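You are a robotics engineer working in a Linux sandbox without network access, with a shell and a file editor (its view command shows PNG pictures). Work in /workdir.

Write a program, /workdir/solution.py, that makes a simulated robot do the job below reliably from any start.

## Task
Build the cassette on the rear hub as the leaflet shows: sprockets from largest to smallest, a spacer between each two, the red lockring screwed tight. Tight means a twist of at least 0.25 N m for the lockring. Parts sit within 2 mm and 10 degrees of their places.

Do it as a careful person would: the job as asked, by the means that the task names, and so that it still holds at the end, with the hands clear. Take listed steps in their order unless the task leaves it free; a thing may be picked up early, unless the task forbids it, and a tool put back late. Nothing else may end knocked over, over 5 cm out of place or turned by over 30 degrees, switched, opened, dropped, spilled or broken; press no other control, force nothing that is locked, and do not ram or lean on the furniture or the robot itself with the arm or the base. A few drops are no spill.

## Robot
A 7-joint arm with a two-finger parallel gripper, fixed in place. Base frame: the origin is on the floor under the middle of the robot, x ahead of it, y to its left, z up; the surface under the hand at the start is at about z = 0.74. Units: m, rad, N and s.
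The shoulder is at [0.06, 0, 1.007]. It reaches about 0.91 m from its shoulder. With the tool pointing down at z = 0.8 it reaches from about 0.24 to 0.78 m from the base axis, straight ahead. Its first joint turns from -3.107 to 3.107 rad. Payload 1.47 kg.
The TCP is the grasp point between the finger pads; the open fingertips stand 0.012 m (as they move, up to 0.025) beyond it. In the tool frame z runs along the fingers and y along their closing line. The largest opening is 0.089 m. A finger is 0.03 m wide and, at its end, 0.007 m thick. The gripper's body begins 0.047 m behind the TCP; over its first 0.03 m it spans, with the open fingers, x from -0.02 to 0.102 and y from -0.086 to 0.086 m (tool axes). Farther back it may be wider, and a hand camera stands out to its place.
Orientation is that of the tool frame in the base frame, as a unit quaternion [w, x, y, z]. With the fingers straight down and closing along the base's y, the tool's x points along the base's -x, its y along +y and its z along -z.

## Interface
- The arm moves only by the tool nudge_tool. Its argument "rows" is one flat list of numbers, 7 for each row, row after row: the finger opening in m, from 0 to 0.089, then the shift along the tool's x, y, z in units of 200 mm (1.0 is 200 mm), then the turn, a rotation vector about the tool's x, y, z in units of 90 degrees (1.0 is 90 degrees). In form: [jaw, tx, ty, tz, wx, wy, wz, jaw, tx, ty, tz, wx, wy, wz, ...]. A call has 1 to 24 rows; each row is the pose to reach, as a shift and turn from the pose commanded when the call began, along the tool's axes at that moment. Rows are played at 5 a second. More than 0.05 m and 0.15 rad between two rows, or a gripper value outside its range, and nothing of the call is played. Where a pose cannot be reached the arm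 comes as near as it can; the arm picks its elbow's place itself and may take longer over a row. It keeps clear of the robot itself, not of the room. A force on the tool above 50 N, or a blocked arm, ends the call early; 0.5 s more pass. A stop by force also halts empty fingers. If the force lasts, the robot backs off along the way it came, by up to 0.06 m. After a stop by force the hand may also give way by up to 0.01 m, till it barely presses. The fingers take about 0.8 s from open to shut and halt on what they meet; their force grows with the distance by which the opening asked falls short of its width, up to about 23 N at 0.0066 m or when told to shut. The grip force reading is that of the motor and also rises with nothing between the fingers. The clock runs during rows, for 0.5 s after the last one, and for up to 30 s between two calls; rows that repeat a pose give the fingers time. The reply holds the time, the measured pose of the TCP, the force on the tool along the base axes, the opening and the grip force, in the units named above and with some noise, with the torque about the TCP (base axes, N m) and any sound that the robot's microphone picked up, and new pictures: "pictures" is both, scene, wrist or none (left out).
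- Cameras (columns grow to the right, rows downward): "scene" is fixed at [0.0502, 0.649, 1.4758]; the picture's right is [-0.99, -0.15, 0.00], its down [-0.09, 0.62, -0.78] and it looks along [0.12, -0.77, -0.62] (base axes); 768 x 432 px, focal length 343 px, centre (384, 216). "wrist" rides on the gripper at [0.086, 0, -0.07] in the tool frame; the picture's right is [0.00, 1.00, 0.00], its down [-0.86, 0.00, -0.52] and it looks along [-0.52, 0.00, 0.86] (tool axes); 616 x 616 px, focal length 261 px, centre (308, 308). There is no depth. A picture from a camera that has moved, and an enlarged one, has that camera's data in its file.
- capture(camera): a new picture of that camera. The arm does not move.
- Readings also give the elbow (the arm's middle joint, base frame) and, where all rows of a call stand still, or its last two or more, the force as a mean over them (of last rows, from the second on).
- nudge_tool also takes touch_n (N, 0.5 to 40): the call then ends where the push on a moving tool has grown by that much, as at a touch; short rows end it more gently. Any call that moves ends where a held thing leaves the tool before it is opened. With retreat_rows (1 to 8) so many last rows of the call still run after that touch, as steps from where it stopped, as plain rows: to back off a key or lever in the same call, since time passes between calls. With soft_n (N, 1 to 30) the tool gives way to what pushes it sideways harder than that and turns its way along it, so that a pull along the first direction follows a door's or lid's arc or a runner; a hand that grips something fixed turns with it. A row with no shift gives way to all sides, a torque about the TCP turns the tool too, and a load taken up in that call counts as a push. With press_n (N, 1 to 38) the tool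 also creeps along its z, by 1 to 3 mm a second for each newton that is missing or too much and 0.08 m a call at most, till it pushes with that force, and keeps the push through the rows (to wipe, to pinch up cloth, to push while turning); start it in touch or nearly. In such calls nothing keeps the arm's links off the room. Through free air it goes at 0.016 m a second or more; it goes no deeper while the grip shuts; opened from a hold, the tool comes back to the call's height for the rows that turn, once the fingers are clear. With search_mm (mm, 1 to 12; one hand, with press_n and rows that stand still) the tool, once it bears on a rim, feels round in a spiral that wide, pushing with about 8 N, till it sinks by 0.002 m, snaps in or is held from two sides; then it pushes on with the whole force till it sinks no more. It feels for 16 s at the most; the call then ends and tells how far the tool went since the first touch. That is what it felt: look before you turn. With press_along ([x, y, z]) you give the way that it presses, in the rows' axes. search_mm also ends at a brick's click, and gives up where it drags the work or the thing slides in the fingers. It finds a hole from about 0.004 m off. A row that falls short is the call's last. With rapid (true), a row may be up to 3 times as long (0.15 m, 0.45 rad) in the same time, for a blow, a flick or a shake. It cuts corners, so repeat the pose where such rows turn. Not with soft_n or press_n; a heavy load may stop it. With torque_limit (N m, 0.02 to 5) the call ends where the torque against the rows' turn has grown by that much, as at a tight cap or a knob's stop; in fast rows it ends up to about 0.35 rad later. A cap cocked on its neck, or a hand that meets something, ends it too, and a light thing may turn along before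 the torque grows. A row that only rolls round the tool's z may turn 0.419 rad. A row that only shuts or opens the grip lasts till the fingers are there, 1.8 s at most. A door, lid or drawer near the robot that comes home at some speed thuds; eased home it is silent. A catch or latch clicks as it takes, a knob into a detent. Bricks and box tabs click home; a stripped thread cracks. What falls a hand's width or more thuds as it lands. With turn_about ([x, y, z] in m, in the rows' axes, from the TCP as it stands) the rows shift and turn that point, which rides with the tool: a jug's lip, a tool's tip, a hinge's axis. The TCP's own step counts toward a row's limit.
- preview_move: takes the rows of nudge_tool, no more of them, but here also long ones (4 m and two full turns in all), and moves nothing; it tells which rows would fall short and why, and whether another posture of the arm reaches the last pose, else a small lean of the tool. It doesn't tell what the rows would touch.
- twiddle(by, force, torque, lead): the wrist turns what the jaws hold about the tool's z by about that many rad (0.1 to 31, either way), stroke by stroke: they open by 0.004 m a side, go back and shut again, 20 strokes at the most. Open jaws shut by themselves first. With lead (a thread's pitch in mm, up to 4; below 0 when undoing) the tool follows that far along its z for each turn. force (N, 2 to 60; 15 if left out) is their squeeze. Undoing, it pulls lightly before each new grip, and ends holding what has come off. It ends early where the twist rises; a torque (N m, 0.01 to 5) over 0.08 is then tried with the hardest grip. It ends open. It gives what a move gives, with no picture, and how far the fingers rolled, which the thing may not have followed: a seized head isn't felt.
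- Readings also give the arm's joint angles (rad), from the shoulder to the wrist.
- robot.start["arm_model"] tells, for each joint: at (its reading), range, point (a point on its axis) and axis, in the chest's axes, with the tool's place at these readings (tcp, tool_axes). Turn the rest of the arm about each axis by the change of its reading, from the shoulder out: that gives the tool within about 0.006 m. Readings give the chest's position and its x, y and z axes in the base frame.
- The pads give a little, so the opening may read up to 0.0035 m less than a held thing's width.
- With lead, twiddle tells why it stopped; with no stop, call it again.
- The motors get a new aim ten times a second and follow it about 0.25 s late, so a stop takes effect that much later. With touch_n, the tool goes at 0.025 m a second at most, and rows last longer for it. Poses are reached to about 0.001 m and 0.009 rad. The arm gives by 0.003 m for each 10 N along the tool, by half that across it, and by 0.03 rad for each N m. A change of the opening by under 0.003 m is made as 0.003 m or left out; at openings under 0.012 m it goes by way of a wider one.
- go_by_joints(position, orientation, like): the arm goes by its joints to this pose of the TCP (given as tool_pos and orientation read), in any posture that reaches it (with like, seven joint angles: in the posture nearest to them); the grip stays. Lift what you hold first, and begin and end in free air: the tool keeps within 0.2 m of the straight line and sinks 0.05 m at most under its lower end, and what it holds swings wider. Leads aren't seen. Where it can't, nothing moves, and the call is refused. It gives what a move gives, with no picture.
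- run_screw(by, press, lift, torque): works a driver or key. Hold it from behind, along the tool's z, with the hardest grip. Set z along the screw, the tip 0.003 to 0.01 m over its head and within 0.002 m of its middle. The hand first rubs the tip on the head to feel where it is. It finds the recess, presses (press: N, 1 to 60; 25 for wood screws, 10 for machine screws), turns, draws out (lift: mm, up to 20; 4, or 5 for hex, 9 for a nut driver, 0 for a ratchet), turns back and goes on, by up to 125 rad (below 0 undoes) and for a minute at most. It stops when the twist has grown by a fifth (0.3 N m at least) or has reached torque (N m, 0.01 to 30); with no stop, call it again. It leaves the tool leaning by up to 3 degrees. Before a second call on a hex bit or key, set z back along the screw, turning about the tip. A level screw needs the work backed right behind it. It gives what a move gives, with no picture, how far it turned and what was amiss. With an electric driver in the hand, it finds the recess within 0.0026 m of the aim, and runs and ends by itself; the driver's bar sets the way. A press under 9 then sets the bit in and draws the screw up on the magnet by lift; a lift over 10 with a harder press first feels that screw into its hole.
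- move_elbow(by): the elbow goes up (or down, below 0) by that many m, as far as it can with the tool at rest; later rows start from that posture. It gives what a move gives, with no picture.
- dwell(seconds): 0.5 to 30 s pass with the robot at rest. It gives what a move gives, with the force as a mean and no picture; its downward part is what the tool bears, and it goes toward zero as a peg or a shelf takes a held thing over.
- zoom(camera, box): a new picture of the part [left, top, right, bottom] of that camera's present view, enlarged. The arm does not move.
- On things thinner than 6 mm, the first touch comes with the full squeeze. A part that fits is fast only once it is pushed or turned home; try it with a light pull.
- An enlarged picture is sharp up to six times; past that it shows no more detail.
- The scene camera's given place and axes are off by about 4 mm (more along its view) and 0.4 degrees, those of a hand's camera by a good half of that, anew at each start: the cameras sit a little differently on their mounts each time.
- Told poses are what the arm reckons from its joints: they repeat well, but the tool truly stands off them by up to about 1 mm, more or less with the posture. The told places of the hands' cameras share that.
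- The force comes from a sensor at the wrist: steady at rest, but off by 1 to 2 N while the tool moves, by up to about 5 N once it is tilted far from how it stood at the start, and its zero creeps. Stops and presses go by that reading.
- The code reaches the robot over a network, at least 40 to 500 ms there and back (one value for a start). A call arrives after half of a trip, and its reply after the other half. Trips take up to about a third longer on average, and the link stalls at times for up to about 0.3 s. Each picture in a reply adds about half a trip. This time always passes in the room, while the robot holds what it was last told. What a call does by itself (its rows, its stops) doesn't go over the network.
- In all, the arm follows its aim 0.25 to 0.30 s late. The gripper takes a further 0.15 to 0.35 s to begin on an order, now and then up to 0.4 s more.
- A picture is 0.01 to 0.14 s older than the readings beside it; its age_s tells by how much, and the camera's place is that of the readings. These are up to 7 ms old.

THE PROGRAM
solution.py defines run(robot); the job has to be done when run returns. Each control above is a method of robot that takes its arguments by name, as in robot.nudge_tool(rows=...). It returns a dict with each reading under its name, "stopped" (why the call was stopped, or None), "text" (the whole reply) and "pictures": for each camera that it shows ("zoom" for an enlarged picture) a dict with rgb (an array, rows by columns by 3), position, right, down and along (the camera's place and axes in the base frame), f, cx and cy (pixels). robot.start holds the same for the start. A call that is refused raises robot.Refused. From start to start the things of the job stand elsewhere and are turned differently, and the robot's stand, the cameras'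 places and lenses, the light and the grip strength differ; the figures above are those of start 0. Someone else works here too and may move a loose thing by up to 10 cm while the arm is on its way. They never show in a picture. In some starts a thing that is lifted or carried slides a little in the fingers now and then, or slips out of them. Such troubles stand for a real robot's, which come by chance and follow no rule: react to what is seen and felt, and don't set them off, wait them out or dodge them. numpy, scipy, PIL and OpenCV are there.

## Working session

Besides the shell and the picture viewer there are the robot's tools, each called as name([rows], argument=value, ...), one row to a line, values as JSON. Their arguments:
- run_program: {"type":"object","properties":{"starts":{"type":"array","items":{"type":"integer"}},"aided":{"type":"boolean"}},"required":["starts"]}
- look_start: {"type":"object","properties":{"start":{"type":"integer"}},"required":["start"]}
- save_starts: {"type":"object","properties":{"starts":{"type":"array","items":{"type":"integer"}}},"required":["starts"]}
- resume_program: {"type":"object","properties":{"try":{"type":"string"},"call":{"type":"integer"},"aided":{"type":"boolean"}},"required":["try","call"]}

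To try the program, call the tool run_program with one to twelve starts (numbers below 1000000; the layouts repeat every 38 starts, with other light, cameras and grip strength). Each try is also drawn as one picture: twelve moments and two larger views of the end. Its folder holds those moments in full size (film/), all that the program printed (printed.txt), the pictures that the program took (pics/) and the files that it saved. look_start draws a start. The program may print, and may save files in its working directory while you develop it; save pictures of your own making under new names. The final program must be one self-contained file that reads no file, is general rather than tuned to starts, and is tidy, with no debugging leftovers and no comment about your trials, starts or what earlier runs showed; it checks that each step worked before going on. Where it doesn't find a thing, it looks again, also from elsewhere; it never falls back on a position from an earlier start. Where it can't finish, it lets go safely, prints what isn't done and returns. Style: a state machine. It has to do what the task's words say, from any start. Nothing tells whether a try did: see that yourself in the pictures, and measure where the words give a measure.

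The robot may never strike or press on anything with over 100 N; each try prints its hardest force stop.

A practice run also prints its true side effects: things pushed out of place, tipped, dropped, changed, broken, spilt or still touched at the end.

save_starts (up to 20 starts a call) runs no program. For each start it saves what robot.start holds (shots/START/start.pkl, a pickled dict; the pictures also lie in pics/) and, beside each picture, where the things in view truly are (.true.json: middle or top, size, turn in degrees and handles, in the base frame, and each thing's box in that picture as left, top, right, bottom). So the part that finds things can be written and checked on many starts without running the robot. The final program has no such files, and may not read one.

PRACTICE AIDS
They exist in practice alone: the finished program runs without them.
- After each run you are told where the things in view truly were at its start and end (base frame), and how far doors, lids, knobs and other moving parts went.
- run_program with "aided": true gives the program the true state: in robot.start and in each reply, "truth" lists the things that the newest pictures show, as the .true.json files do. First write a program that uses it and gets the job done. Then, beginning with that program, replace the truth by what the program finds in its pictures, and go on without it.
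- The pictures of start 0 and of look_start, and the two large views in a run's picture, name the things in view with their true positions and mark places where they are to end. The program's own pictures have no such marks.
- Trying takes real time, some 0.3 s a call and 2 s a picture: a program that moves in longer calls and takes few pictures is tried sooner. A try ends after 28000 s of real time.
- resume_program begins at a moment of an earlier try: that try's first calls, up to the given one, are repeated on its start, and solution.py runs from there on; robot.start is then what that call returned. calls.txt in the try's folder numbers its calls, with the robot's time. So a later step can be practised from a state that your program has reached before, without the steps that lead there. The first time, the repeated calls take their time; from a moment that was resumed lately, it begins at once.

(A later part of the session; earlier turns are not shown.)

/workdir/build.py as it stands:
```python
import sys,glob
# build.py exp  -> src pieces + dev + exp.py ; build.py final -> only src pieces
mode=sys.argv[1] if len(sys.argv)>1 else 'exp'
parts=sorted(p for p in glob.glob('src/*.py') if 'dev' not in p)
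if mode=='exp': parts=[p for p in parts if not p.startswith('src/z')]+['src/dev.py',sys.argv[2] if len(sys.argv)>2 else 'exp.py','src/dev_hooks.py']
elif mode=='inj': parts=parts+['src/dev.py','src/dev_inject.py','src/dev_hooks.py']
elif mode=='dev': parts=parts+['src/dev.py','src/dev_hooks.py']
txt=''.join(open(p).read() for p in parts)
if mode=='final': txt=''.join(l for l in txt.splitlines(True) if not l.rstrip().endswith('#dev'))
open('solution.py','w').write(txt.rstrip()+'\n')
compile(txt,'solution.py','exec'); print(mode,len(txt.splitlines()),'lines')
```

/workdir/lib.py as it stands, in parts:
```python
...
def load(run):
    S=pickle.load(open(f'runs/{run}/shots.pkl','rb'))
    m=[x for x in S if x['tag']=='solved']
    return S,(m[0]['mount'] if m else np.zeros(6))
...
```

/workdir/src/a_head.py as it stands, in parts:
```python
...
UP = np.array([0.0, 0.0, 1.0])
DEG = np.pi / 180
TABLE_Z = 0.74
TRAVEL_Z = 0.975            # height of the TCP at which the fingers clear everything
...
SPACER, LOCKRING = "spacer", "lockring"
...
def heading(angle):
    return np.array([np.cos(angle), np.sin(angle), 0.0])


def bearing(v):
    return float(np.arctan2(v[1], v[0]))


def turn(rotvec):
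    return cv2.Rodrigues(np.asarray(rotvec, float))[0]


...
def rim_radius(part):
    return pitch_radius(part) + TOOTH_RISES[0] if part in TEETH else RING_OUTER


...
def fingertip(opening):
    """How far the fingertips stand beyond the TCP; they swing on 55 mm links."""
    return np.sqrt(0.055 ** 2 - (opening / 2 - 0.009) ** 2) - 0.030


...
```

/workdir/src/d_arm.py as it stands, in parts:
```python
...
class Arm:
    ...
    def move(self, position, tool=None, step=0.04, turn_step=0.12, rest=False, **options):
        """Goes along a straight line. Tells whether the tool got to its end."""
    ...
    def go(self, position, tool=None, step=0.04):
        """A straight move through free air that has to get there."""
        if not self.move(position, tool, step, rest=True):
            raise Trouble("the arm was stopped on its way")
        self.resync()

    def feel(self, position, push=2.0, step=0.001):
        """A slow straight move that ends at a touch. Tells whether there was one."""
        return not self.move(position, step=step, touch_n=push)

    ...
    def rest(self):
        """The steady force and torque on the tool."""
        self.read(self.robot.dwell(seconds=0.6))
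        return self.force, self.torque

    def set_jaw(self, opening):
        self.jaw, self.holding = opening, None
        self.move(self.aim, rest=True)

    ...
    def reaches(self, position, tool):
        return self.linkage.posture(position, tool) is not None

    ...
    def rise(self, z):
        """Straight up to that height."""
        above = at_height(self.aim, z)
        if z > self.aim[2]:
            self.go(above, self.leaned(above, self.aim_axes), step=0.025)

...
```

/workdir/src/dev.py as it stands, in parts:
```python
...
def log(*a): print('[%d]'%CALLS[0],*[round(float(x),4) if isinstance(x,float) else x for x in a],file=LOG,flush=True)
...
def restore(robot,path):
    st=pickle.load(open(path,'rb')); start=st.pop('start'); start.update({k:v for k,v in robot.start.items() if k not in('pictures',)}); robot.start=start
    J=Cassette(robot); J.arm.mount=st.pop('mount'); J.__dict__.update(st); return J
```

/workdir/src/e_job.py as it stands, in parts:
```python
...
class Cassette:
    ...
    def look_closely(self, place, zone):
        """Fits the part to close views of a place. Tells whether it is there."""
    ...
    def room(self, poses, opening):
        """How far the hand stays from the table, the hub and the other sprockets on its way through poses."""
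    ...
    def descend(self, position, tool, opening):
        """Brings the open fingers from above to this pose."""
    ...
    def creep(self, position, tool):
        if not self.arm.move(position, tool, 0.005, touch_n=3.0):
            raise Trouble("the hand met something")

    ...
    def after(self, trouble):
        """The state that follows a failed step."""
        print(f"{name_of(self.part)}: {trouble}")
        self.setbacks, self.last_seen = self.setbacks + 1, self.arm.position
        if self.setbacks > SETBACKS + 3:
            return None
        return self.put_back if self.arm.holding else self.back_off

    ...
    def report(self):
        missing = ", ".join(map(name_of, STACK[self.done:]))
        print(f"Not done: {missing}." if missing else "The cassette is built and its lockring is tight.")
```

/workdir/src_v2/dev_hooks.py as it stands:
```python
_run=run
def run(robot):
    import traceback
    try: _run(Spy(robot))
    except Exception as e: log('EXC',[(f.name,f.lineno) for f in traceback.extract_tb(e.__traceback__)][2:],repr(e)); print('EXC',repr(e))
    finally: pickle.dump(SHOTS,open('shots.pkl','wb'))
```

```bash
cd /workdir && cat src/b_view.py src/c1_hub.py src/c2_parts.py
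```

```text
# ---------------------------------------------------------------- pictures

class View:
    """A picture with its camera; mount is a correction (shift, turn) in the camera's axes."""

    def __init__(self, picture, mount=np.zeros(6)):
        self.picture = picture
        self.rgb = picture["rgb"].astype(np.float32)
        self.focal = picture["f"]
        self.centre = np.array([picture["cx"], picture["cy"]])
        self.set_mount(mount)

    def set_mount(self, mount):
        told = np.column_stack([self.picture[k] for k in ("right", "down", "along")])
        self.eye = self.picture["position"] + told @ mount[:3]
        self.axes = told @ turn(mount[3:])

    def pixel(self, points):
        local = (points - self.eye) @ self.axes
        return self.centre + self.focal * local[..., :2] / np.maximum(local[..., 2:], 1e-3)

    def on_level(self, pixels, z):
        """Where the rays through these pixels meet the height z."""
        rays = np.c_[(pixels - self.centre) / self.focal, np.ones(len(pixels))] @ self.axes.T
        return self.eye + rays * ((z - self.eye[2]) / rays[:, 2:])

    def sample(self, image, points):
        pixels = self.pixel(points) - 0.5
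        return map_coordinates(image, [pixels[..., 1], pixels[..., 0]], order=1, mode="nearest")

    def warp(self, points):
        pixels = (self.pixel(points) - 0.5).astype(np.float32)
        return cv2.remap(self.rgb, pixels[..., 0], pixels[..., 1], cv2.INTER_LINEAR)


class Plan:
    """What a view shows of a level plane, as seen from straight above."""

    def __init__(self, view, middle, half, step):
        self.step = step
        line = np.arange(-round(half / step), round(half / step) + 1) * step
        self.points = middle + np.stack(np.broadcast_arrays(line[None], line[:, None], 0.0), -1)
        self.rgb = view.warp(self.points)
        self.seen = self.rgb.sum(-1) > 0
        red, green, blue = np.log(self.rgb + 6).transpose(2, 0, 1)
        self.light = np.log(self.rgb.mean(-1) + 6)
        self.red = ramp(red - green, 0.55, 0.8)
        self.wood = ramp(red - blue, 0.25, 0.45) * (1 - self.red)
        self.table = ramp(blue - red, 0.03, 0.13)
        self.grey = ramp(-abs(red - blue - 0.1), -0.5, -0.2) * self.seen

    def offsets(self, reach):
        """The x and y of the cells of a kernel of that reach."""
        line = np.arange(-int(reach / self.step) - 1, int(reach / self.step) + 2) * self.step
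        return np.meshgrid(line, line)

    def point(self, column, row):
        return self.points[0, 0] + np.array([column, row, 0.0]) * self.step


def ramp(values, low, high):
    return np.clip((values - low) / (high - low), 0, 1).astype(np.float32)


def mean_under(image, kernel):
    kernel = kernel.astype(np.float32)
    return cv2.filter2D(image, -1, kernel / kernel.sum(), borderType=cv2.BORDER_CONSTANT)


def peaks(score, apart, count):
    """The highest separate peaks as (value, column, row)."""
    score, found = score.copy(), []
    for _ in range(count):
        _, value, _, (column, row) = cv2.minMaxLoc(score)
        found.append((value, column, row))
        cv2.circle(score, (column, row), int(apart), -1e6, -1)
    return found


def find_trays(view, middle, half):
    """Wooden rectangles on the table as (middle, direction of the long side), best first."""
    plan = Plan(view, at_height(middle, TABLE_Z + 0.01), half, 0.004)
    x, y = plan.offsets(0.17)
    inside, around = plan.wood - plan.table, plan.table - plan.wood
    yaws = np.arange(0, 180, 3) * DEG
    scores = []
    for yaw in yaws:
        out = np.maximum(abs(x * np.cos(yaw) + y * np.sin(yaw)) - TRAY_SIZE[0] / 2,
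                         abs(y * np.cos(yaw) - x * np.sin(yaw)) - TRAY_SIZE[1] / 2)
        within, beside = mean_under(inside, out < 0), mean_under(around, (out > 0) & (out < 0.02))
        scores.append(np.where(np.minimum(within, beside + 0.3) > 0.4, within + beside, 0))
    scores = np.array(scores)
    return [(plan.point(column, row), yaws[scores[:, row, column].argmax()])
            for value, column, row in peaks(scores.max(0), 0.14 / plan.step, 2) if value > 0]


def find_red_feet(view, middle, half):
    """Red patches on the table that could be the hub's foot, the likeliest first."""
    plan = Plan(view, at_height(middle, TABLE_Z + 0.01), half, 0.002)
    radius = np.hypot(*plan.offsets(0.08))
    score = mean_under(plan.red, radius < 0.06) * mean_under(plan.table, abs(radius - 0.07) < 0.01)
    feet = []
    for value, column, row in peaks(score, 0.08 / plan.step, 3):
        near = np.linalg.norm(plan.points - plan.point(column, row), axis=-1) < 0.075
        patch = plan.points[near & (plan.red > 0.5)]
        if value > 0.01 and len(patch):
            feet.append(patch.mean(0))
    return feet


def find_holes(view, guess, reach):
    """The flange's middle and the pixels of its spoke holes, or None."""
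    plan = Plan(view, guess, reach + 0.03, 0.0002)
    light = cv2.GaussianBlur(plan.light, (0, 0), 1.2)
    patch = cv2.getStructuringElement(cv2.MORPH_ELLIPSE, (21, 21))
    dark = cv2.morphologyEx(light, cv2.MORPH_BLACKHAT, patch)
    spots = []
    _, labels, stats, _ = cv2.connectedComponentsWithStats((dark > 0.35).astype(np.uint8))
    for label, (left, top, width, height, area) in enumerate(stats):
        if 55 < area < 220 and area > 0.62 * width * height and 0.72 < width / height < 1.38:
            box = np.s_[top:top + height, left:left + width]
            weight = (labels[box] == label) * np.minimum(dark[box], 0.6 * dark[box].max())
            spots.append((plan.points[box] * weight[..., None]).sum((0, 1)) / weight.sum())
    spots = np.array(spots).reshape(-1, 3)
    flat = spots[:, 0] + 1j * spots[:, 1]
    best, best_middle = np.zeros(len(flat), bool), None
    for i, j in zip(*np.nonzero(abs(abs(flat[:, None] - flat) - 0.021) < 0.013)):
        chord = flat[j] - flat[i]
        middle = flat[i] + chord / 2 + 1j * chord * np.sqrt(HOLE_CIRCLE ** 2 / abs(chord) ** 2 - 0.25)
        ring = middle + (flat[i] - middle) * np.exp(2j * np.pi * np.arange(HOLE_COUNT) / HOLE_COUNT)
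        fits = abs(flat[:, None] - ring).min(1) < 0.0009
        if fits.sum() > best.sum():
            best, best_middle = fits, middle
    if best.sum() < 6:
        return None
    return np.array([best_middle.real, best_middle.imag, guess[2]]), view.pixel(spots[best])


def solve_hub(sightings, guess):
    """The flange's middle, the bearing of a hole and the camera's mount error from
    several (view, hole pixels)."""
    def spokes(values):
        for view, pixels in sightings:
            view.set_mount(values[4:])
            places = view.on_level(pixels, values[2]) - values[:3]
            yield places[:, 0] + 1j * places[:, 1]

    def misfit(values):
        seen = np.concatenate(list(spokes(values)))
        slip = wrap(np.angle(seen) - values[3], 2 * np.pi / HOLE_COUNT)
        return np.r_[(abs(seen) - HOLE_CIRCLE) / 0.0004, slip * HOLE_CIRCLE / 0.0004,
                     (values[2] - FLANGE_Z) / 0.0005, values[4:7] / 0.002, values[7:] / 0.004]

    values = np.r_[guess, np.zeros(7)]
    phases = [np.exp(1j * HOLE_COUNT * np.angle(s - ring_middle(s))).sum() for s in spokes(values)]
    values[3] = np.angle(sum(phases)) / HOLE_COUNT
    values = least_squares(lambda v: np.r_[np.concatenate([abs(s) for s in spokes(np.r_[v, 0, 0, 0])])
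                                           - HOLE_CIRCLE, 0.1 * v[4:], v[2:4] - values[2:4]],
                           values[:7], x_scale=0.001).x
    fit = least_squares(misfit, np.r_[values, 0, 0, 0], x_scale=0.001, loss="soft_l1")
    return fit.x[:3], fit.x[3], fit.x[4:], np.median(abs(fit.fun)) * 0.0004


def ring_middle(points):
    """The middle of the circle through these points of the complex plane."""
    x, y, _ = np.linalg.lstsq(np.c_[2 * points.real, 2 * points.imag, np.ones(len(points))],
                              abs(points) ** 2, rcond=None)[0]
    return x + 1j * y


def spline_evidence(view, flange, phase):
    """How strongly upright edges show where splines at this bearing would have them."""
    light = cv2.GaussianBlur(np.log(view.rgb.mean(-1) + 6), (0, 0), 1.0)
    middles = phase + SPLINE_PITCH * np.arange(9)
    middles = middles[abs(wrap(middles - bearing(view.eye - flange))) < 50 * DEG]
    angles = (middles[:, None, None] + np.array([-SPLINE_HALF, SPLINE_HALF])[:, None]
              + np.linspace(-2.5, 2.5, 11) * DEG)[..., None]
    heights = np.linspace(SEAT + 0.004, SPLINE_TOP - 0.004, 40)
    points = flange + np.stack(np.broadcast_arrays(
        SPLINE_RADIUS * np.cos(angles), SPLINE_RADIUS * np.sin(angles), heights), -1)
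    return np.ptp(view.sample(light, points).mean(-1), axis=-1).mean()


def outline(part):
    """The corners of a part's rim and of its bore, each a loop with the metal on its left."""
    if part in TEETH:
        shares = np.r_[-TOOTH_SHARES[::-1], TOOTH_SHARES[:-1]]
        rises = np.r_[TOOTH_RISES[::-1], TOOTH_RISES[:-1]]
        rim = (pitch_radius(part) + rises) * np.exp(2j * np.pi * (np.arange(part)[:, None] + shares) / part)
        bore = BORE_RADII * np.exp(1j * (SPLINE_PITCH * np.arange(9)[:, None] + BORE_ANGLES))
    else:
        circle = np.exp(2j * np.pi * np.arange(48) / 48)
        rim, bore = RING_OUTER * circle, bore_radius(part) * circle
    return [np.c_[z.real, z.imag, 0 * z.real] for z in (rim.ravel(), bore.ravel()[::-1])]


class Edges:
    """The edges in a view of a part, whichever of their sides is the brighter. Poses come
    in bulk, as middles and frames. A frame's z is the part's axis, its x points at a tooth."""

    def __init__(self, view, part, place):
        self.view, self.part, self.loops = view, part, outline(part)
        self.per_mm = 0.001 * view.focal / ((place - view.eye) @ view.axes[:, 2])
        colours = self.blur(np.log(view.rgb + 15), 0.22)
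        slopes = (cv2.Sobel(colours, -1, 1, 0) + 1j * cv2.Sobel(colours, -1, 0, 1)) * self.per_mm / 8
        # The square of a slope keeps an edge's direction and drops its sign.
        flow = (slopes ** 2).sum(-1) / ((abs(slopes) ** 2).sum(-1) + 0.03)
        self.flow = np.dstack([flow.real, flow.imag]).astype(np.float32)
        self.rims = self.blur(np.linalg.norm(self.flow, axis=-1), 2.2)
        red = self.blur(ramp(colours[..., 0] - colours[..., 1], 0.5, 0.75), 2.0)
        if part in TEETH:
            self.rims = self.blur(self.rims - np.linalg.norm(self.blur(self.flow, 2.2), axis=-1), 1.0)
        else:
            self.rims = red if part == LOCKRING else self.rims * ramp(-red, -0.5, -0.2)

    def blur(self, image, millimetres):
        return cv2.GaussianBlur(image, (0, 0), max(0.6, millimetres * self.per_mm))

    def pixels(self, middles, frames, points):
        """Where the part's points show, as complex numbers, a row for each pose."""
        view = self.view
        local = np.float32(view.axes.T @ frames).reshape(-1, 3) @ np.float32(points.T)
        local = local.reshape(len(frames), 3, -1) + np.float32((middles - view.eye) @ view.axes)[..., None]
        x, y, z = local.transpose(1, 0, 2)
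        return (x + 1j * y) * (np.float32(view.focal) / z) + np.complex64(complex(*view.centre - 0.5))

    @staticmethod
    def at(image, pixels):
        return cv2.remap(image, pixels.real.copy(), pixels.imag.copy(), cv2.INTER_LINEAR)

    def guesses(self, floors, rng, count=30000):
        """Random poses with the lowest point between these heights and the rim on some edge."""
        radius, weights = rim_radius(self.part), self.rims.ravel().astype(float).clip(1e-4) ** 3
        row, column = np.divmod(rng.choice(len(weights), count, p=weights / weights.sum()), self.rims.shape[1])
        angles = rng.uniform(0, 2 * np.pi, (count, 3))
        angles[:, 1] = np.arccos(rng.uniform(0, 1, count) ** (1.0 if self.part in TEETH else 0.4))
        frames = Rotation.from_euler("ZXZ", angles).as_matrix()
        spokes = (radius - 0.003) * frames[..., 0]
        heights = rng.uniform(*floors, count) + radius * np.sin(angles[:, 1]) + spokes[:, 2]
        return self.view.on_level(np.c_[column, row] + 0.5, heights[:, None]) - spokes, frames

    def roughly(self, middles, frames):
        """How well each pose has a rim of the part's size, and none inside it."""
        rim = rim_radius(self.part) - (0.0035 if self.part in TEETH else 0.0018)
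        inside = 0.5 * (rim + 0.016) if self.part in TEETH else 0.011
        circle = np.array([heading(angle) for angle in np.arange(0, 360, 15) * DEG])
        pixels = self.pixels(middles, frames, np.r_[rim * circle, inside * circle[::2]])
        values = np.sqrt(self.at(self.rims, pixels).clip(0))
        return values[:, :24].mean(1) - 0.6 * values[:, 24:].mean(1)

    def exactly(self, middles, frames, flow):
        """How many mm of the outline show at each pose, and how many could.
        What a straight edge would give as well is left out of both."""
        toward = np.einsum("ni,nij->nj", self.view.eye - middles, frames)
        lift = frames[..., 2] * np.sign(toward[:, 2:]) * thickness(self.part) / 2
        wanted, seen = [], []
        for loop in self.loops:
            outward = np.cross(np.roll(loop, -1, 0) - loop, UP)
            for face, shows in ((lift, True), (-lift, toward @ outward.T > 0)):
                corners = self.pixels(middles + face, frames, loop)
                sides = np.roll(corners, -1, 1) - corners
                wanted.append(-sides ** 2 / (abs(sides) + 1e-6) * shows)
                seen.append(self.at(flow, corners + sides / 2).view(np.complex64)[..., 0])
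        wanted, seen = np.hstack(wanted), np.hstack(seen)
        lengths = abs(wanted)
        telling = np.conj(wanted - lengths * wanted.sum(1, keepdims=True) / lengths.sum(1, keepdims=True))
        return np.real([seen * telling, wanted / (lengths + 1e-6) * telling]).sum(-1) / self.per_mm


class Finder:
    """Fits a part's pose to some views. The part's lowest point lies between the floors."""

    def __init__(self, views, part, place, floors):
        self.edges = [Edges(view, part, place) for view in views]
        self.part, self.radius, self.floors = part, rim_radius(part), floors
        self.rng = np.random.default_rng()
        self.soft, self.sharp = self.clearness(0.9), self.clearness(0.3)

    def rough(self, middles, frames):
        return sum(view.roughly(middles, frames) for view in self.edges) - self.misplaced(middles, frames) / 20

    def misplaced(self, middles, frames):
        level = abs(frames[:, 2, 2]).clip(0, 1)
        lowest = middles[:, 2] - self.radius * np.sqrt(1 - level ** 2) - level * thickness(self.part) / 2
        return ((lowest - lowest.clip(*self.floors)) / 0.01) ** 2

    def clearness(self, millimetres):
        """A score for poses: the share of the outline that shows within so many millimetres."""
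        flows = [view.blur(view.flow, millimetres) for view in self.edges]

        def score(middles, frames):
            shown, possible = sum(view.exactly(middles, frames, flow) for view, flow in zip(self.edges, flows))
            return shown / (possible + 2000 * self.radius) - self.misplaced(middles, frames)
        return score

    @staticmethod
    def best(score, middles, frames, count, apart=0.008):
        """The best poses that differ from each other, in their order."""
        order, kept = np.argsort(-score(middles, frames))[:3000], []
        while len(order) and len(kept) < count:
            kept.append(order[0])
            alike = ((np.linalg.norm(middles[order] - middles[order[0]], axis=1) < apart)
                     & (abs(frames[order, :, 2] @ frames[order[0], :, 2]) > 0.97))
            order = order[~alike]
        return middles[kept], frames[kept]

    @staticmethod
    def choose(score, middles, frames, shifts, turns):
        """Each pose changed by the best of its shifts and turns."""
        count, brood = shifts.shape[:2]
        middles = (middles[:, None] + shifts).reshape(-1, 3)
        frames = np.repeat(frames, brood, 0) @ Rotation.from_rotvec(turns.reshape(-1, 3)).as_matrix()
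        chosen = score(middles, frames).reshape(count, brood).argmax(1) + brood * np.arange(count)
        return middles[chosen], frames[chosen]

    def climb(self, score, middles, frames, spread, rounds, brood):
        """Improves each pose by random steps that start at spread and shrink."""
        for size in spread * 0.75 ** np.arange(rounds):
            steps = self.rng.normal(size=(len(middles), brood, 6)) * size
            steps *= self.rng.uniform(0.2, 1, (len(middles), brood, 1))
            steps[:, 0] = 0
            middles, frames = self.choose(score, middles, frames, steps[..., :3], steps[..., 3:] / self.radius)
        return middles, frames

    def spin(self, score, middles, frames, teeth):
        """Each sprocket's pose spun by the best of these numbers of teeth."""
        if self.part not in TEETH:
            return middles, frames
        turns = np.tile(np.outer(teeth * 2 * np.pi / self.part, UP), (len(middles), 1, 1))
        return self.choose(score, middles, frames, 0 * turns, turns)

    def settle(self, *poses):
        """The middle, frame and clearness of the best pose near any of these."""
        poses = self.spin(self.soft, *poses, np.arange(6) / 6)
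        poses = self.best(self.soft, *self.climb(self.soft, *poses, 0.0025, 5, 40), 8, 0.001)
        poses = self.best(self.soft, *self.climb(self.soft, *poses, 0.002, 7, 100), 3, 0.001)
        poses = self.best(self.sharp, *self.climb(self.sharp, *poses, 0.001, 9, 150), 1)
        middles, frames = self.spin(self.sharp, *poses, np.arange(9))
        return middles[0], frames[0], self.sharp(middles, frames)[0]

    def standing(self, middle, yaw):
        """The fit of a sprocket that stands near this place, along this direction."""
        line = np.arange(-0.016, 0.017, 0.002)
        grid = middle + np.stack(np.broadcast_arrays(line[:, None], line, 0.0), -1).reshape(-1, 3)
        frames = Rotation.from_euler("ZXZ", [(yaw + swing, np.pi / 2 + lean, 0.4 * np.pi * step / self.part)
                                             for swing in (-0.04, 0.04) for lean in (-0.06, 0.06)
                                             for step in range(5)]).as_matrix()
        poses = np.repeat(grid, len(frames), 0), np.tile(frames, (len(grid), 1, 1))
        return self.settle(*self.best(self.soft, *poses, 16, 0.003))

    def anywhere(self, allowed):
        """The fit of the part in any pose whose middle is allowed."""
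        def score(middles, frames):
            return self.rough(middles, frames) - 10.0 * ~allowed(middles)

        found = [self.best(score, *view.guesses(self.floors, self.rng), 12) for view in self.edges * 8]
        poses = self.climb(score, *map(np.concatenate, zip(*found)), 0.006, 7, 40)
        return self.settle(*self.best(score, *poses, 40))


def find_rings(view, part, middle, half, step):
    """The middles of the spacers, or lockrings, that lie on the board's rails, the clearest first."""
    level = RAIL_Z + (LOCKRING_THICK / 2 if part == LOCKRING else SPACER_THICK)
    plan = Plan(view, at_height(middle, level), half, step)
    colour = plan.red if part == LOCKRING else plan.grey
    radius, inner = np.hypot(*plan.offsets(0.027)), bore_radius(part)
    band = ramp(radius, inner - step, inner + step) * ramp(-radius, -RING_OUTER - step, step - RING_OUTER)
    beside = (abs(radius - (inner + RING_OUTER) / 2) < 0.007) * (1 - band)
    score = mean_under(colour, band) - mean_under(colour, beside)
    rings = []
    for value, column, row in peaks(score, 0.03 / step, 8):
        if value > 0.4:
            near = np.linalg.norm(plan.points - plan.point(column, row), axis=-1) < 0.005
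            weight = np.maximum(score - 0.85 * value, 0) * near
            middle = (plan.points * weight[..., None]).sum((0, 1)) / weight.sum()
            rings.append(at_height(middle, RAIL_Z + thickness(part) / 2))
    return rings
```

```bash
cd /workdir && cat exp.py; ls runs | tail -20; cat runs/039_start76/log.txt | tail -20; python3 - <<'E'
import pickle
st=pickle.load(open('runs/039_start76/state.pkl','rb'))
print({k:(v if k!='start' else list(v)) for k,v in st.items()})
E
```

```text
def run(robot):
    J=restore(robot,'/workdir/runs/039_start76/state.pkl'); arm=J.arm
    J.hub=np.array([0.6109,-0.0996,0.8521]); J.approach=bearing(arm.outward(J.hub))+50*DEG; J.hub_tool=axes(-UP,heading(J.approach-np.pi/2)); J.done=0
    arm.jaw=.046; tips=J.hub+UP*fingertip(.046)
    arm.go(tips+UP*(AXLE_TOP+.007),J.hub_tool); arm.feel(tips,4.5,.0012); arm.press(6.); log('top',arm.position-tips); snap(arm,J.hub+UP*.04,'a')
    r=robot.nudge_tool(rows=[.046,0,0,0,0,0,0]*6,press_n=8.,search_mm=9.); arm.read(r); arm.resync(0,0)
    log(r['text']); log('top',arm.position-tips); snap(arm,J.hub+UP*.04,'a')
    if arm.position[2]-tips[2]>.039:
        arm.move(at_height(tips,arm.aim[2]),step=.002,press_n=6.); arm.resync(0,0)
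        for k in range(6):
            a=np.arange(1,25)/24; rad=.0013*(k+a); pts=tips+np.c_[rad*np.cos(2*np.pi*a),rad*np.sin(2*np.pi*a),0*a]
            loc=at0=(np.c_[pts[:,:2]-arm.aim[:2],0*a])@arm.aim_axes
            arm.read(robot.nudge_tool(rows=[float(v) for l in loc for v in (.046,*(l/.2),0,0,0)],press_n=6.)); arm.aim=np.r_[pts[-1,:2],arm.position[2]]
            log('spiral',k,arm.position-tips,arm.force,arm.reply['stopped']); snap(arm,J.hub+UP*.04,'a')
            if arm.position[2]-tips[2]<.039: break
034_start3
034_start8
035_start39
035_start44
035_start45
035_start49
035_start53
035_start55
035_start56
035_start57
036_start14
037_start42
037_start52
038_start76
038_start79
039_start76
040_start76
041_start76
042_start76
043_start79
[5] survey [ 0.572 -0.388  0.75 ] [0.64 0.06 0.75] 5 1
[17] hub [ 0.6603 -0.1993  0.8523] 10.0774 [ 0.0002 -0.0011  0.0009 -0.0011  0.0012  0.0021] 0.0 6
[17] == part 28
[19] rack [0.648 0.06  0.75 ] 5.0265
[21] sprocket [0.71   0.0195 0.8064] [-0.004   0.0038 -0.0001] -2.548 0.443
[21] grip [ 0.0421  0.0143 -0.999 ] 108.7279 0.03
[34] == part 21
[36] sprocket [0.6231 0.1221 0.7929] [-0.0056  0.0026  0.0005] -2.5494 0.3991
[36] grip [ 0.0422  0.0142 -0.999 ] 108.6237 0.0309
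[49] == part 14
[51] sprocket [0.5779 0.1068 0.7793] [-0.0042  0.0025  0.001 ] -0.1047 0.4119
[51] grip [ 0.0017  0.0006 -1.    ] 108.7912 0.0792
[68] floor 0.089 0.7404 0.7402 [-0.76  0.25  2.99]
[73] floor 0.06 0.7405 0.7404 [-0.44  0.15  3.18]
[78] floor 0.04 0.7404 0.7404 [-0.8   0.23  3.22]
[80] [('twenty-eight', [0.512, -0.015, 0.741], -118.0, 180), ('sprocket spa', [0.586, -0.303, 0.759], -125.0, 0), ('twenty-four ', [0.67, 0.138, 0.798], -72.0, 93), ('sprocket spa', [0.543, -0.365, 0.759], -125.0, 0), ('twenty-one t', [0.488, -0.164, 0.741], -119.0, 180), ('sprocket spa', [0.499, -0.426, 0.759], -125.0, 0), ('eighteen too', [0.663, 0.003, 0.787], -72.0, 92), ('sprocket spa', [0.648, -0.347, 0.759], -125.0, 0), ('sixteen toot', [0.617, -0.012, 0.783], -71.0, 90), ('sprocket spa', [0.605, -0.409, 0.759], -125.0, 0), ('fourteen too', [0.404, -0.061, 0.741], -119.0, 180), ('lockring', [0.561, -0.47, 0.761], -125.0, 0), ('spacer board', [0.574, -0.387, 0.748], -125.0, 0)]
[80] array([ 0.6603, -0.1993,  0.8523]) array([ 0.0002, -0.0011,  0.0009, -0.0011,  0.0012,  0.0021]) 0.1759 [0.648 0.06  0.75 ] 5.0265 [ 0.572 -0.388  0.75 ] 0.9425
{'done': 10, 'top': 0.006, 'bias': 0.0, 'setbacks': 0, 'hub': array([ 0.66030839, -0.19926677,  0.85229814]), 'rack_seen': True, 'on_hub': False, 'last_seen': array([0.3878, 0.0532, 1.1812]), 'bench': array([ 0.61953381, -0.17351367,  0.75      ]), 'feet': [array([ 0.64504803, -0.17472926,  0.75      ]), array([ 0.56362034, -0.47733559,  0.75      ])], 'rack': array([0.648, 0.06 , 0.75 ]), 'rack_yaw': np.float64(5.026548245743669), 'board': array([ 0.572, -0.388,  0.75 ]), 'rails': np.float64(0.9424777960769379), 'rings': {'spacer': [array([ 0.49989119, -0.42508709,  0.7588    ]), array([ 0.54317378, -0.36362625,  0.7588    ]), array([ 0.586362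  , -0.30239545,  0.7588    ]), array([ 0.60516024, -0.40749932,  0.7588    ]), array([ 0.64841422, -0.34636632,  0.7588    ])], 'lockring': [array([ 0.56275451, -0.47026357,  0.7615    ])]}, 'spline': np.float64(0.1758830906456861), 'approach': 0.5555792838508837, 'hub_tool': array([[ 0.52743555, -0.84959505, -0.        ],
       [-0.84959505, -0.52743555, -0.        ],
       [ 0.        ,  0.        , -1.        ]]), 'found': (array([0.57787137, 0.10680566, 0.77932093]), array([[ 0.31686548, -0.05797433, -0.94669702],
       [-0.93224437,  0.16479993, -0.32212019],
       [ 0.1746903 ,  0.98462174, -0.00182683]])), 'taken': (array([0.57779545, 0.10677983, 0.82322113]), array([[-3.22120730e-01,  9.46697018e-01,  1.72945925e-03],
       [ 9.46698598e-01,  3.22120192e-01,  5.88460441e-04],
       [ 6.80745118e-20,  1.82683195e-03, -9.99998331e-01]])), 'grip': (array([-1.48381887e-17,  6.69155771e-17,  4.39002757e-02]), array([[-9.84623378e-01,  1.74690593e-01, -1.62313048e-17],
       [-2.01701182e-16, -1.08171076e-16, -1.00000000e+00],
       [-1.74690593e-01, -9.84623378e-01, -7.52794344e-19]])), 'mount': array([ 0.00018853, -0.00106497,  0.00086852, -0.00113586,  0.00117701,
        0.00212741]), 'start': ['stopped', 'text', 't', 'tool_pos', 'orientation', 'wrist_force', 'wrist_torque', 'gripper_width', 'grip_force', 'joint angles', 'elbow', 'chest position', 'chest axes', 'truth', 'pictures', 'arm_model']}
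```

```bash
cd /workdir && cat > exp.py <<'E'
def run(robot):
    global STACK
    STACK=(28,SPACER,21,SPACER,14)
    job=restore(robot,'/workdir/runs/039_start76/state.pkl'); job.done=0; job.tried=[]
    state=job.search
    while state:
        try: state=state()
        except (Trouble, robot.Refused) as trouble:
            log("TROUBLE", state.__name__, trouble, job.arm.position, job.arm.reply["t"])
            state=job.after(trouble)
    job.report()
E
python3 build.py exp
```

```text
exp 1416 lines
```

resume_program(try="039_start76", call=81, aided=true)

```text
start 76: the program ran to its end; ended at 1176 s after 437 calls; force stops 0; side effects: none; picture: runs/044_start76/film.png
truly, at the start (base frame, m): twenty-eight tooth sprocket middle [0.709, 0.019, 0.806], turned -72.0 degrees; sprocket spacer middle [0.586, -0.303, 0.759], turned -125.0 degrees; twenty-four tooth sprocket middle [0.67, 0.138, 0.798], turned -72.0 degrees; sprocket spacer middle [0.543, -0.365, 0.759], turned -125.0 degrees; twenty-one tooth sprocket middle [0.623, 0.122, 0.793], turned -72.0 degrees; sprocket spacer middle [0.499, -0.426, 0.759], turned -125.0 degrees; eighteen tooth sprocket middle [0.663, 0.003, 0.787], turned -72.0 degrees; sprocket spacer middle [0.648, -0.347, 0.759], turned -125.0 degrees; sixteen tooth sprocket middle [0.617, -0.012, 0.783], turned -71.0 degrees; sprocket spacer middle [0.605, -0.409, 0.759], turned -125.0 degrees; fourteen tooth sprocket middle [0.577, 0.107, 0.779], turned -71.0 degrees; lockring middle [0.561, -0.47, 0.761], turned -125.0 degrees
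truly, at the end (base frame, m): 
28-tooth sprocket: the fingers did not close on it
28-tooth sprocket: the fingers did not close on it
28-tooth sprocket: the fingers did not close on it
28-tooth sprocket: the fingers did not close on it
28-tooth sprocket: the hand met something
28-tooth sprocket: the hand met something
28-tooth sprocket: the fingers did not close on it
28-tooth sprocket: the fingers did not close on it
21-tooth sprocket: the fingers did not close on it
21-tooth sprocket: the fingers did not close on it
14-tooth sprocket: it slipped out of the fingers
The cassette is built and its lockring is tight.
```

```bash
cd /workdir; cut -c1-190 runs/044_start76/log.txt | grep -v '^ '
```

```text
[2] !true [([0.512, -0.015, 0.741], 180)]
[6] !glimpse 28 [ 0.5123 -0.0144  0.7429] 0.6834
[10] !close 28 [ 0.5118 -0.0147  0.7424] 0.5025 0.8216
[10] grip [ 0.2079  0.1541 -0.9659] -143.452 0.0168
[16] !floor 0.0006
[18] TROUBLE pick_lying the fingers did not close on it [ 0.5398 -0.0416  0.7692] 212.3
[21] == part 28
[23] rack [0.648 0.06  0.75 ] 5.0265
[25] sprocket [0.697  0.0109 0.8043] [-0.0169 -0.0048 -0.0023] -14.3981 0.0598
[27] !true []
[31] !glimpse 28 [ 0.518  -0.0217  0.7425] 0.6712
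[35] !close 28 [ 0.5178 -0.0219  0.7418] 0.273 0.7209
[35] grip [ 0.1992 -0.1652 -0.9659] 140.3269 0.0168
[40] !floor 0.0006
[42] TROUBLE pick_lying the fingers did not close on it [0.5473 0.0042 0.7693] 265.2
[45] == part 28
[47] rack [0.648 0.06  0.75 ] 5.0265
[49] sprocket [0.6971 0.011  0.8058] [-0.0168 -0.0047 -0.0007] -9.9444 0.0594
[51] !true [([0.519, -0.021, 0.741], 180)]
[55] !glimpse 28 [ 0.5198 -0.0211  0.7423] 0.6691
[59] !close 28 [ 0.5195 -0.0211  0.7418] 0.484 0.7445
[59] grip [ 0.1997 -0.1647 -0.9659] -39.5137 0.0163
[63] !floor 0.0005
[65] TROUBLE pick_lying the fingers did not close on it [0.5495 0.0035 0.7693] 317.2
[68] == part 28
[70] rack [0.648 0.06  0.75 ] 5.0265
[72] sprocket [0.7141 0.0056 0.8064] [ 0.0002 -0.0101 -0.0002] 6.7073 0.0542
[74] !true [([0.529, -0.012, 0.741], 180)]
[78] !glimpse 28 [ 0.5291 -0.0114  0.7426] 0.6953
[82] !close 28 [ 0.5285 -0.0116  0.7419] 0.1293 0.8128
[82] grip [ 0.2066  0.1559 -0.9659] 37.0468 0.0168
[86] !floor 0.0004
[88] TROUBLE pick_lying the fingers did not close on it [ 0.5568 -0.0385  0.7693] 368.0
[91] == part 28
[93] rack [0.648 0.06  0.75 ] 5.0265
[95] sprocket [0.7153 0.0012 0.8063] [ 0.0014 -0.0145 -0.0002] 3.8837 0.0549
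[97] !true [([0.532, -0.015, 0.741], 180)]
[101] !glimpse 28 [ 0.5328 -0.0151  0.7424] 0.6844
[105] !close 28 [ 0.5325 -0.0153  0.7417] 0.2544 0.734
[105] grip [ 0.0046  0.2588 -0.9659] -91.0126 0.0168
[108] TROUBLE pick_lying the hand met something [ 0.5707 -0.0119  0.7872] 410.0
[111] == part 28
[113] rack [0.648 0.06  0.75 ] 5.0789
[115] sprocket [0.7208 0.0056 0.8056] [ 0.0046 -0.0136 -0.0009] 5.7016 0.0493
[117] !true [([0.532, -0.015, 0.741], 180)]
[121] !glimpse 28 [ 0.5327 -0.0151  0.7425] 0.6928
[125] !close 28 [ 0.5326 -0.0153  0.7416] 0.9827 0.7735
[125] grip [ 0.0045  0.2588 -0.9659] 89.0073 0.0168
[128] TROUBLE pick_lying the hand met something [ 0.571  -0.0121  0.7835] 454.2
[131] == part 28
[133] rack [0.652 0.06  0.75 ] 5.0789
[135] sprocket [0.7046 0.0087 0.8066] [-0.0156 -0.0105  0.0001] -3.7677 0.06
[137] !true [([0.532, -0.015, 0.741], 180)]
[141] !glimpse 28 [ 0.5329 -0.0153  0.7423] 0.6766
[145] !close 28 [ 0.5325 -0.0152  0.7421] 0.1958 0.8092
[145] grip [-0.2513  0.0621 -0.9659] -13.877 0.0168
[150] !floor 0.0005
[152] TROUBLE pick_lying the fingers did not close on it [ 0.5186 -0.0506  0.7692] 504.9
[155] == part 28
[157] rack [0.652 0.06  0.75 ] 5.0789
[159] sprocket [0.7034 0.0141 0.8053] [-0.0167 -0.0052 -0.0012] -8.6034 0.0524
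[161] !true []
[165] !glimpse 28 [ 0.533  -0.0168  0.7424] 0.6816
[169] !close 28 [ 0.5325 -0.0167  0.7418] 0.194 0.7684
[169] grip [-0.2356 -0.1072 -0.9659] -155.539 0.0168
[173] !floor 0.0007
[175] TROUBLE pick_lying the fingers did not close on it [ 0.544  -0.0533  0.7692] 555.0
[178] == part 28
[180] rack [0.652 0.06  0.75 ] 5.0789
[182] sprocket [0.7022 0.0131 0.8061] [-0.018  -0.0061 -0.0004] -9.8845 0.0522
[184] !true [([0.533, -0.017, 0.741], 180)]
[188] !glimpse 28 [ 0.5335 -0.0173  0.7424] 0.6848
[192] !close 28 [ 0.533  -0.0174  0.7421] 0.1875 0.812
[192] grip [-0.0065 -0.2587 -0.9659] -91.4312 0.0168
[196] !floor 0.0004
[198] held 0.0404 0.043
[204] lowered 0.0476 0.0475
[205] lowered 0.0428 0.006
[214] pressed 0.0004 0.0082
[215] snap not home
[220] pressed 0.0003 0.0081
[221] == part spacer
[223] ring [array([ 0.5863, -0.303 ,  0.7588])] [ 0.5864 -0.3024  0.7588]
[223] grip [ 0.  0. -1.] -126.0 0.0259
[229] held 0.0412 0.042
[235] lowered 0.048 0.0475
[242] felt [-0.  -0.1  0. ] 0.0131 0.0002
[245] lowered 0.014 0.0078
[251] pressed -0.0001 0.0113
[252] == part 21
[254] rack [0.652 0.06  0.75 ] 5.0789
[256] sprocket [0.6343 0.1164 0.7929] [ 0.0047 -0.0019  0.0005] 4.656 0.0764
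[258] !true [([0.488, -0.164, 0.741], 180)]
[262] !glimpse 21 [0.6708 0.1428 0.802 ] 0.1276
[266] !close 21 [0.6701 0.1438 0.7844] 87.7787 0.0574
[270] !glimpse 21 [ 0.4885 -0.1638  0.7419] 0.672
[274] !close 21 [ 0.4882 -0.1636  0.7421] 0.2342 0.7866
[274] grip [ 0.2384  0.1007 -0.9659] -157.0948 0.0179
[279] !floor 0.0005
[281] TROUBLE pick_lying the fingers did not close on it [ 0.5058 -0.1894  0.7694] 804.3
[284] == part 21
[286] rack [0.652 0.06  0.75 ] 5.0789
[288] sprocket [0.6392 0.103  0.7926] [ 0.0096 -0.0153  0.0002] 2.3522 0.0786
[290] !true [([0.488, -0.163, 0.741], 180)]
[294] !glimpse 21 [ 0.4884 -0.1636  0.7422] 0.6751
[298] !close 21 [ 0.4877 -0.1636  0.7416] 0.5618 0.8037
[298] grip [ 0.0868 -0.2438 -0.9659] 109.5941 0.0179
[302] !floor 0.0007
[304] TROUBLE pick_lying the fingers did not close on it [ 0.5194 -0.1589  0.7694] 855.1
[307] == part 21
[309] rack [0.652 0.06  0.75 ] 5.0789
[311] sprocket [0.6348 0.1148 0.7926] [ 0.0052 -0.0036  0.0002] 4.9481 0.0868
[313] !true []
[317] !glimpse 21 [ 0.4893 -0.1637  0.7425] 0.6673
[321] !close 21 [ 0.4888 -0.1634  0.742 ] 0.3249 0.7681
[321] grip [ 0.0844 -0.2447 -0.9659] -70.9605 0.015
[325] !floor 0.0004
[327] held 0.0264 0.0289
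[333] lowered 0.0475 0.0475
[334] lowered 0.0427 0.0114
[342] pressed -0.0001 0.0131
[343] snap not home
[347] pressed 0.0001 0.0133
[348] == part spacer
[350] ring [array([ 0.6482, -0.3467,  0.7588])] [ 0.6484 -0.3464  0.7588]
[350] grip [ 0.  0. -1.] -126.0 0.0285
[356] held 0.0412 0.042
[362] lowered 0.0475 0.0475
[369] felt [ 0.7 -0.1  0. ] 0.013 0.0002
[372] lowered 0.0195 0.0132
[378] pressed 0.0001 0.0169
[379] == part 14
[381] rack [0.652 0.06  0.75 ] 5.0789
[383] sprocket [0.5954 0.1006 0.7777] [ 0.0115 -0.0002 -0.0007] 9.2105 0.0864
[385] !true [([0.404, -0.061, 0.741], 180)]
[389] !glimpse 14 [ 0.4046 -0.0619  0.7413] 0.4536
[393] !close 14 [ 0.4044 -0.0615  0.7421] 0.7062 0.6909
[393] grip [ 0.1716  0.1938 -0.9659] -131.5252 0.0181
[398] !floor 0.0003
[400] held 0.014 0.0148
[405] TROUBLE carry_flat it slipped out of the fingers [ 0.6367 -0.2069  0.9439] 1089.1
[413] pressed 0.006 0.0246
[414] snap not home
[417] rubbed 0.5 [0.0007 0.0003 0.0464]
[418] rubbed 1.0 [ 0.0026 -0.0004  0.0456]
[419] rubbed 1.5 [0.0001 0.0007 0.046 ]
[420] rubbed 2.0 [ 0.0028 -0.0013  0.0464]
[421] rubbed 2.5 [-0.0011  0.0008  0.0461]
[422] rubbed 3.0 [ 0.0037 -0.0015  0.0461]
[423] rubbed 3.5 [-0.0026  0.0017  0.0461]
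[424] rubbed 4.0 [0.0048 0.0001 0.0426]
[425] rubbed 4.5 [-0.003   0.0024  0.0424]
[426] rubbed 5.0 [ 0.007  -0.0022  0.0425]
[427] rubbed 5.5 [-0.0045  0.0042  0.0362]
[431] pressed -0.0 0.0186
[432] snap not home
[436] pressed 0.0003 0.0189
```

View /workdir/runs/044_start76/film.png

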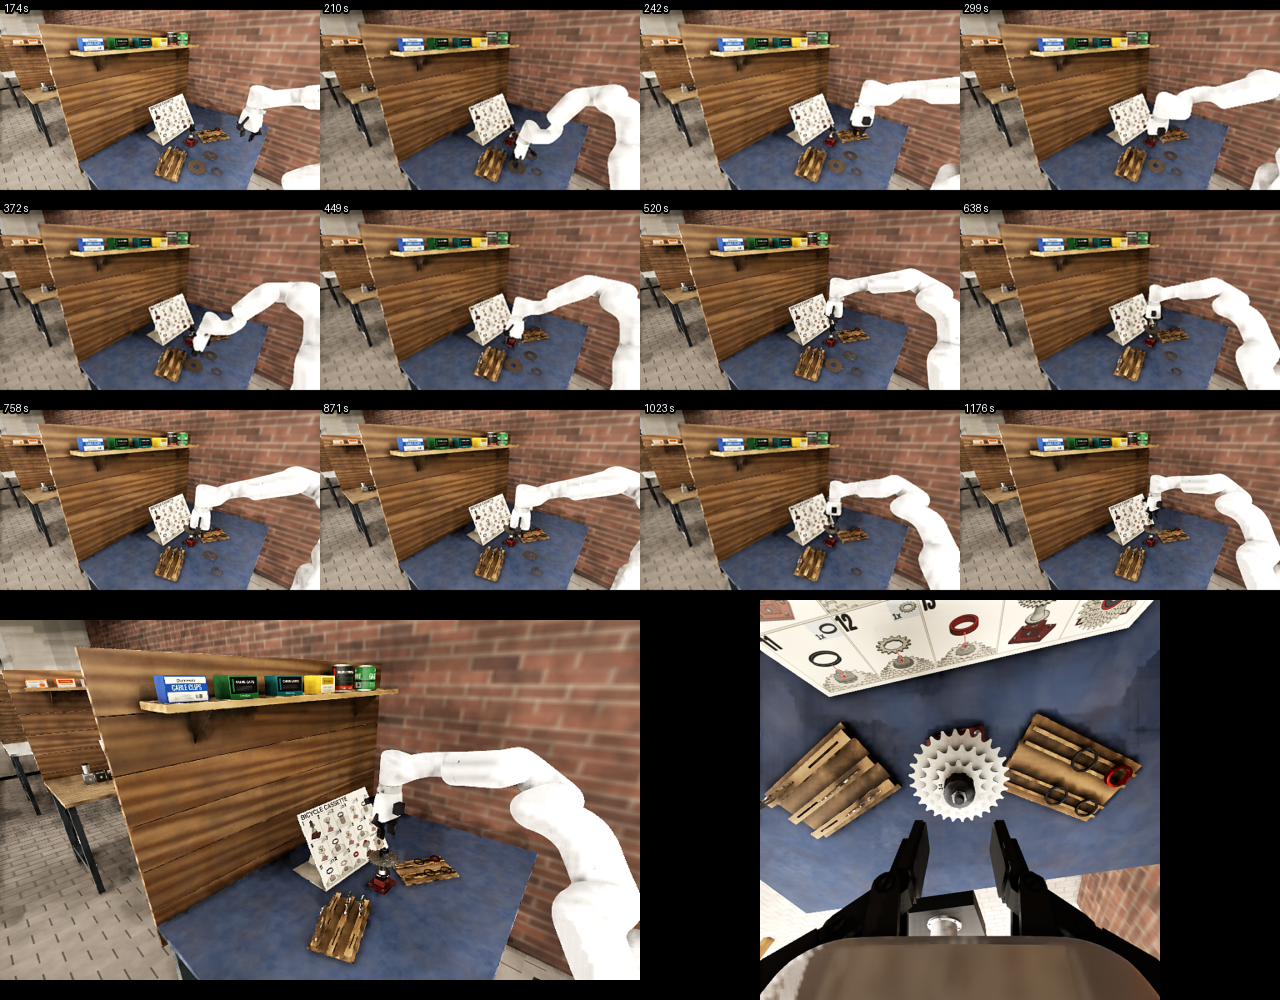

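```bash
cd /workdir && cat > exp.py <<'E'
def attempt(job,part,place,lean,corner,extra,k):
    global STACK
    arm=job.arm; STACK=(part,); job.done=0
    if not job.look_closely(place,((TABLE_Z-.001,TABLE_Z+.003),1.0)): log('lost'); return place
    middle,frame=job.found; width=rim_radius(part)-.0165; opening=width+.01; down=-UP
    want=heading(bearing(middle-job.rack)+(k%3-1)*.5)
    way=max((frame@heading(2*np.pi*t/part) for t in range(part)),key=lambda w:w@want)
    lean*=DEG
    for side,s in product((1,-1),(1,-1)):
        tool=np.column_stack([np.cross(way,down)*side,way*side,down])@turn([0,s*lean,0])
        tips=middle+down*.0009+way*(rim_radius(part)-width/2)+down*(.002-(PAD_HALF-corner)*np.sin(lean))
        pinch=tips+tool@[s*corner,0,-fingertip(width)]
        away=pinch-down*.012-tool[:,2]*.11
        if tool[2,0]>0 and arm.reaches(pinch,tool) and arm.reaches(away,tool) and job.room([(away,tool),(pinch,tool)],opening)>.004: break
    else: log('no way'); return middle
    try:
        job.setbacks=0; job.descend(away,tool,opening); job.creep(pinch-down*.012,tool)
        arm.feel(pinch+down*.002,2.5,.001); swing=fingertip(width)-fingertip(opening); z=arm.aim[2]
        arm.move(arm.aim-tool[:,2]*swing+down*extra)
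        arm.set_jaw(0.0); w=arm.width; f=arm.rest()[0]
        res='miss'
        if w>.4*width:
            p=arm.aim; arm.go(p+UP*.02,step=.004); arm.go(p+UP*.06); arm.go(p+UP*.02); res='HELD' if arm.width>.4*width else 'fell'
            w2=arm.width; arm.go(p+UP*(extra+.001),step=.004)
            arm.set_jaw(opening)
        log('RES',part,'lean',round(lean/DEG),'corner',corner,'extra',extra,res,'w',w-width,'floor',z-pinch[2],f)
    except Trouble as t: log('RES trouble',t)
    arm.go(arm.aim+UP*.015,step=.005); arm.go(arm.aim-arm.aim_axes[:,2]*.05); arm.rise(TRAVEL_Z)
    return middle
def run(robot):
    job=restore(robot,'/workdir/runs/039_start76/state.pkl'); job.done=0; job.tried=[]
    P={28:np.array([.512,-.015,.741]),21:np.array([.488,-.164,.741]),14:np.array([.404,-.061,.741])}; k=0
    for lean,corner,extra in ((30,.0125,.001),(40,.0135,.001),(30,.0135,.002),(40,.0135,.0025),(24,.012,.002),(48,.014,.001)):
        for part in P:
            P[part]=attempt(job,part,P[part],lean,corner,extra,k); k+=1
        k+=1
E
python3 build.py exp
```

```text
exp 1441 lines
```

resume_program(try="039_start76", call=81, aided=true)

```text
start 76: the program ran to its end; ended at 294 s after 56 calls; force stops 0; side effects: none; picture: runs/045_start76/film.png
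truly, at the start (base frame, m): twenty-eight tooth sprocket middle [0.709, 0.019, 0.806], turned -72.0 degrees; sprocket spacer middle [0.586, -0.303, 0.759], turned -125.0 degrees; twenty-four tooth sprocket middle [0.67, 0.138, 0.798], turned -72.0 degrees; sprocket spacer middle [0.543, -0.365, 0.759], turned -125.0 degrees; twenty-one tooth sprocket middle [0.623, 0.122, 0.793], turned -72.0 degrees; sprocket spacer middle [0.499, -0.426, 0.759], turned -125.0 degrees; eighteen tooth sprocket middle [0.663, 0.003, 0.787], turned -72.0 degrees; sprocket spacer middle [0.648, -0.347, 0.759], turned -125.0 degrees; sixteen tooth sprocket middle [0.617, -0.012, 0.783], turned -71.0 degrees; sprocket spacer middle [0.605, -0.409, 0.759], turned -125.0 degrees; fourteen tooth sprocket middle [0.577, 0.107, 0.779], turned -71.0 degrees; lockring middle [0.561, -0.47, 0.761], turned -125.0 degrees
truly, at the end (base frame, m): 
EXC Trouble('the arm was stopped on its way')
```

```bash
cd /workdir; grep -E 'RES|lost|no way|EXC|close' runs/045_start76/log.txt | cut -c1-190
```

```text
[4] !close 28 [ 0.5116 -0.0146  0.7422] 0.2718 0.8191
[13] RES 28 lean 30 corner 0.0125 extra 0.001 miss w -0.043 floor 0.0011 [ 0.06 -0.52 -0.6 ]
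[20] !close 21 [ 0.4883 -0.1636  0.7413] 0.2122 0.7775
[20] no way
[24] !close 14 [ 0.4044 -0.0613  0.7415] 0.28 0.6874
[24] no way
[28] !close 28 [ 0.5234 -0.0151  0.7429] 1.5549 0.7272
[36] RES 28 lean 40 corner 0.0135 extra 0.001 miss w -0.043 floor -0.001 [ 0.27 -0.6  -0.34]
[43] !close 21 [ 0.4882 -0.1634  0.7423] 1.0513 0.7639
[43] no way
[47] !close 14 [ 0.4044 -0.0615  0.7417] 0.7548 0.7164
[55] RES 14 lean 40 corner 0.0135 extra 0.001 miss w -0.0148 floor 0.0023 [-0.84  0.64  6.13]
[56] EXC [('attempt', 1427), ('go', 629)] Trouble('the arm was stopped on its way')
```

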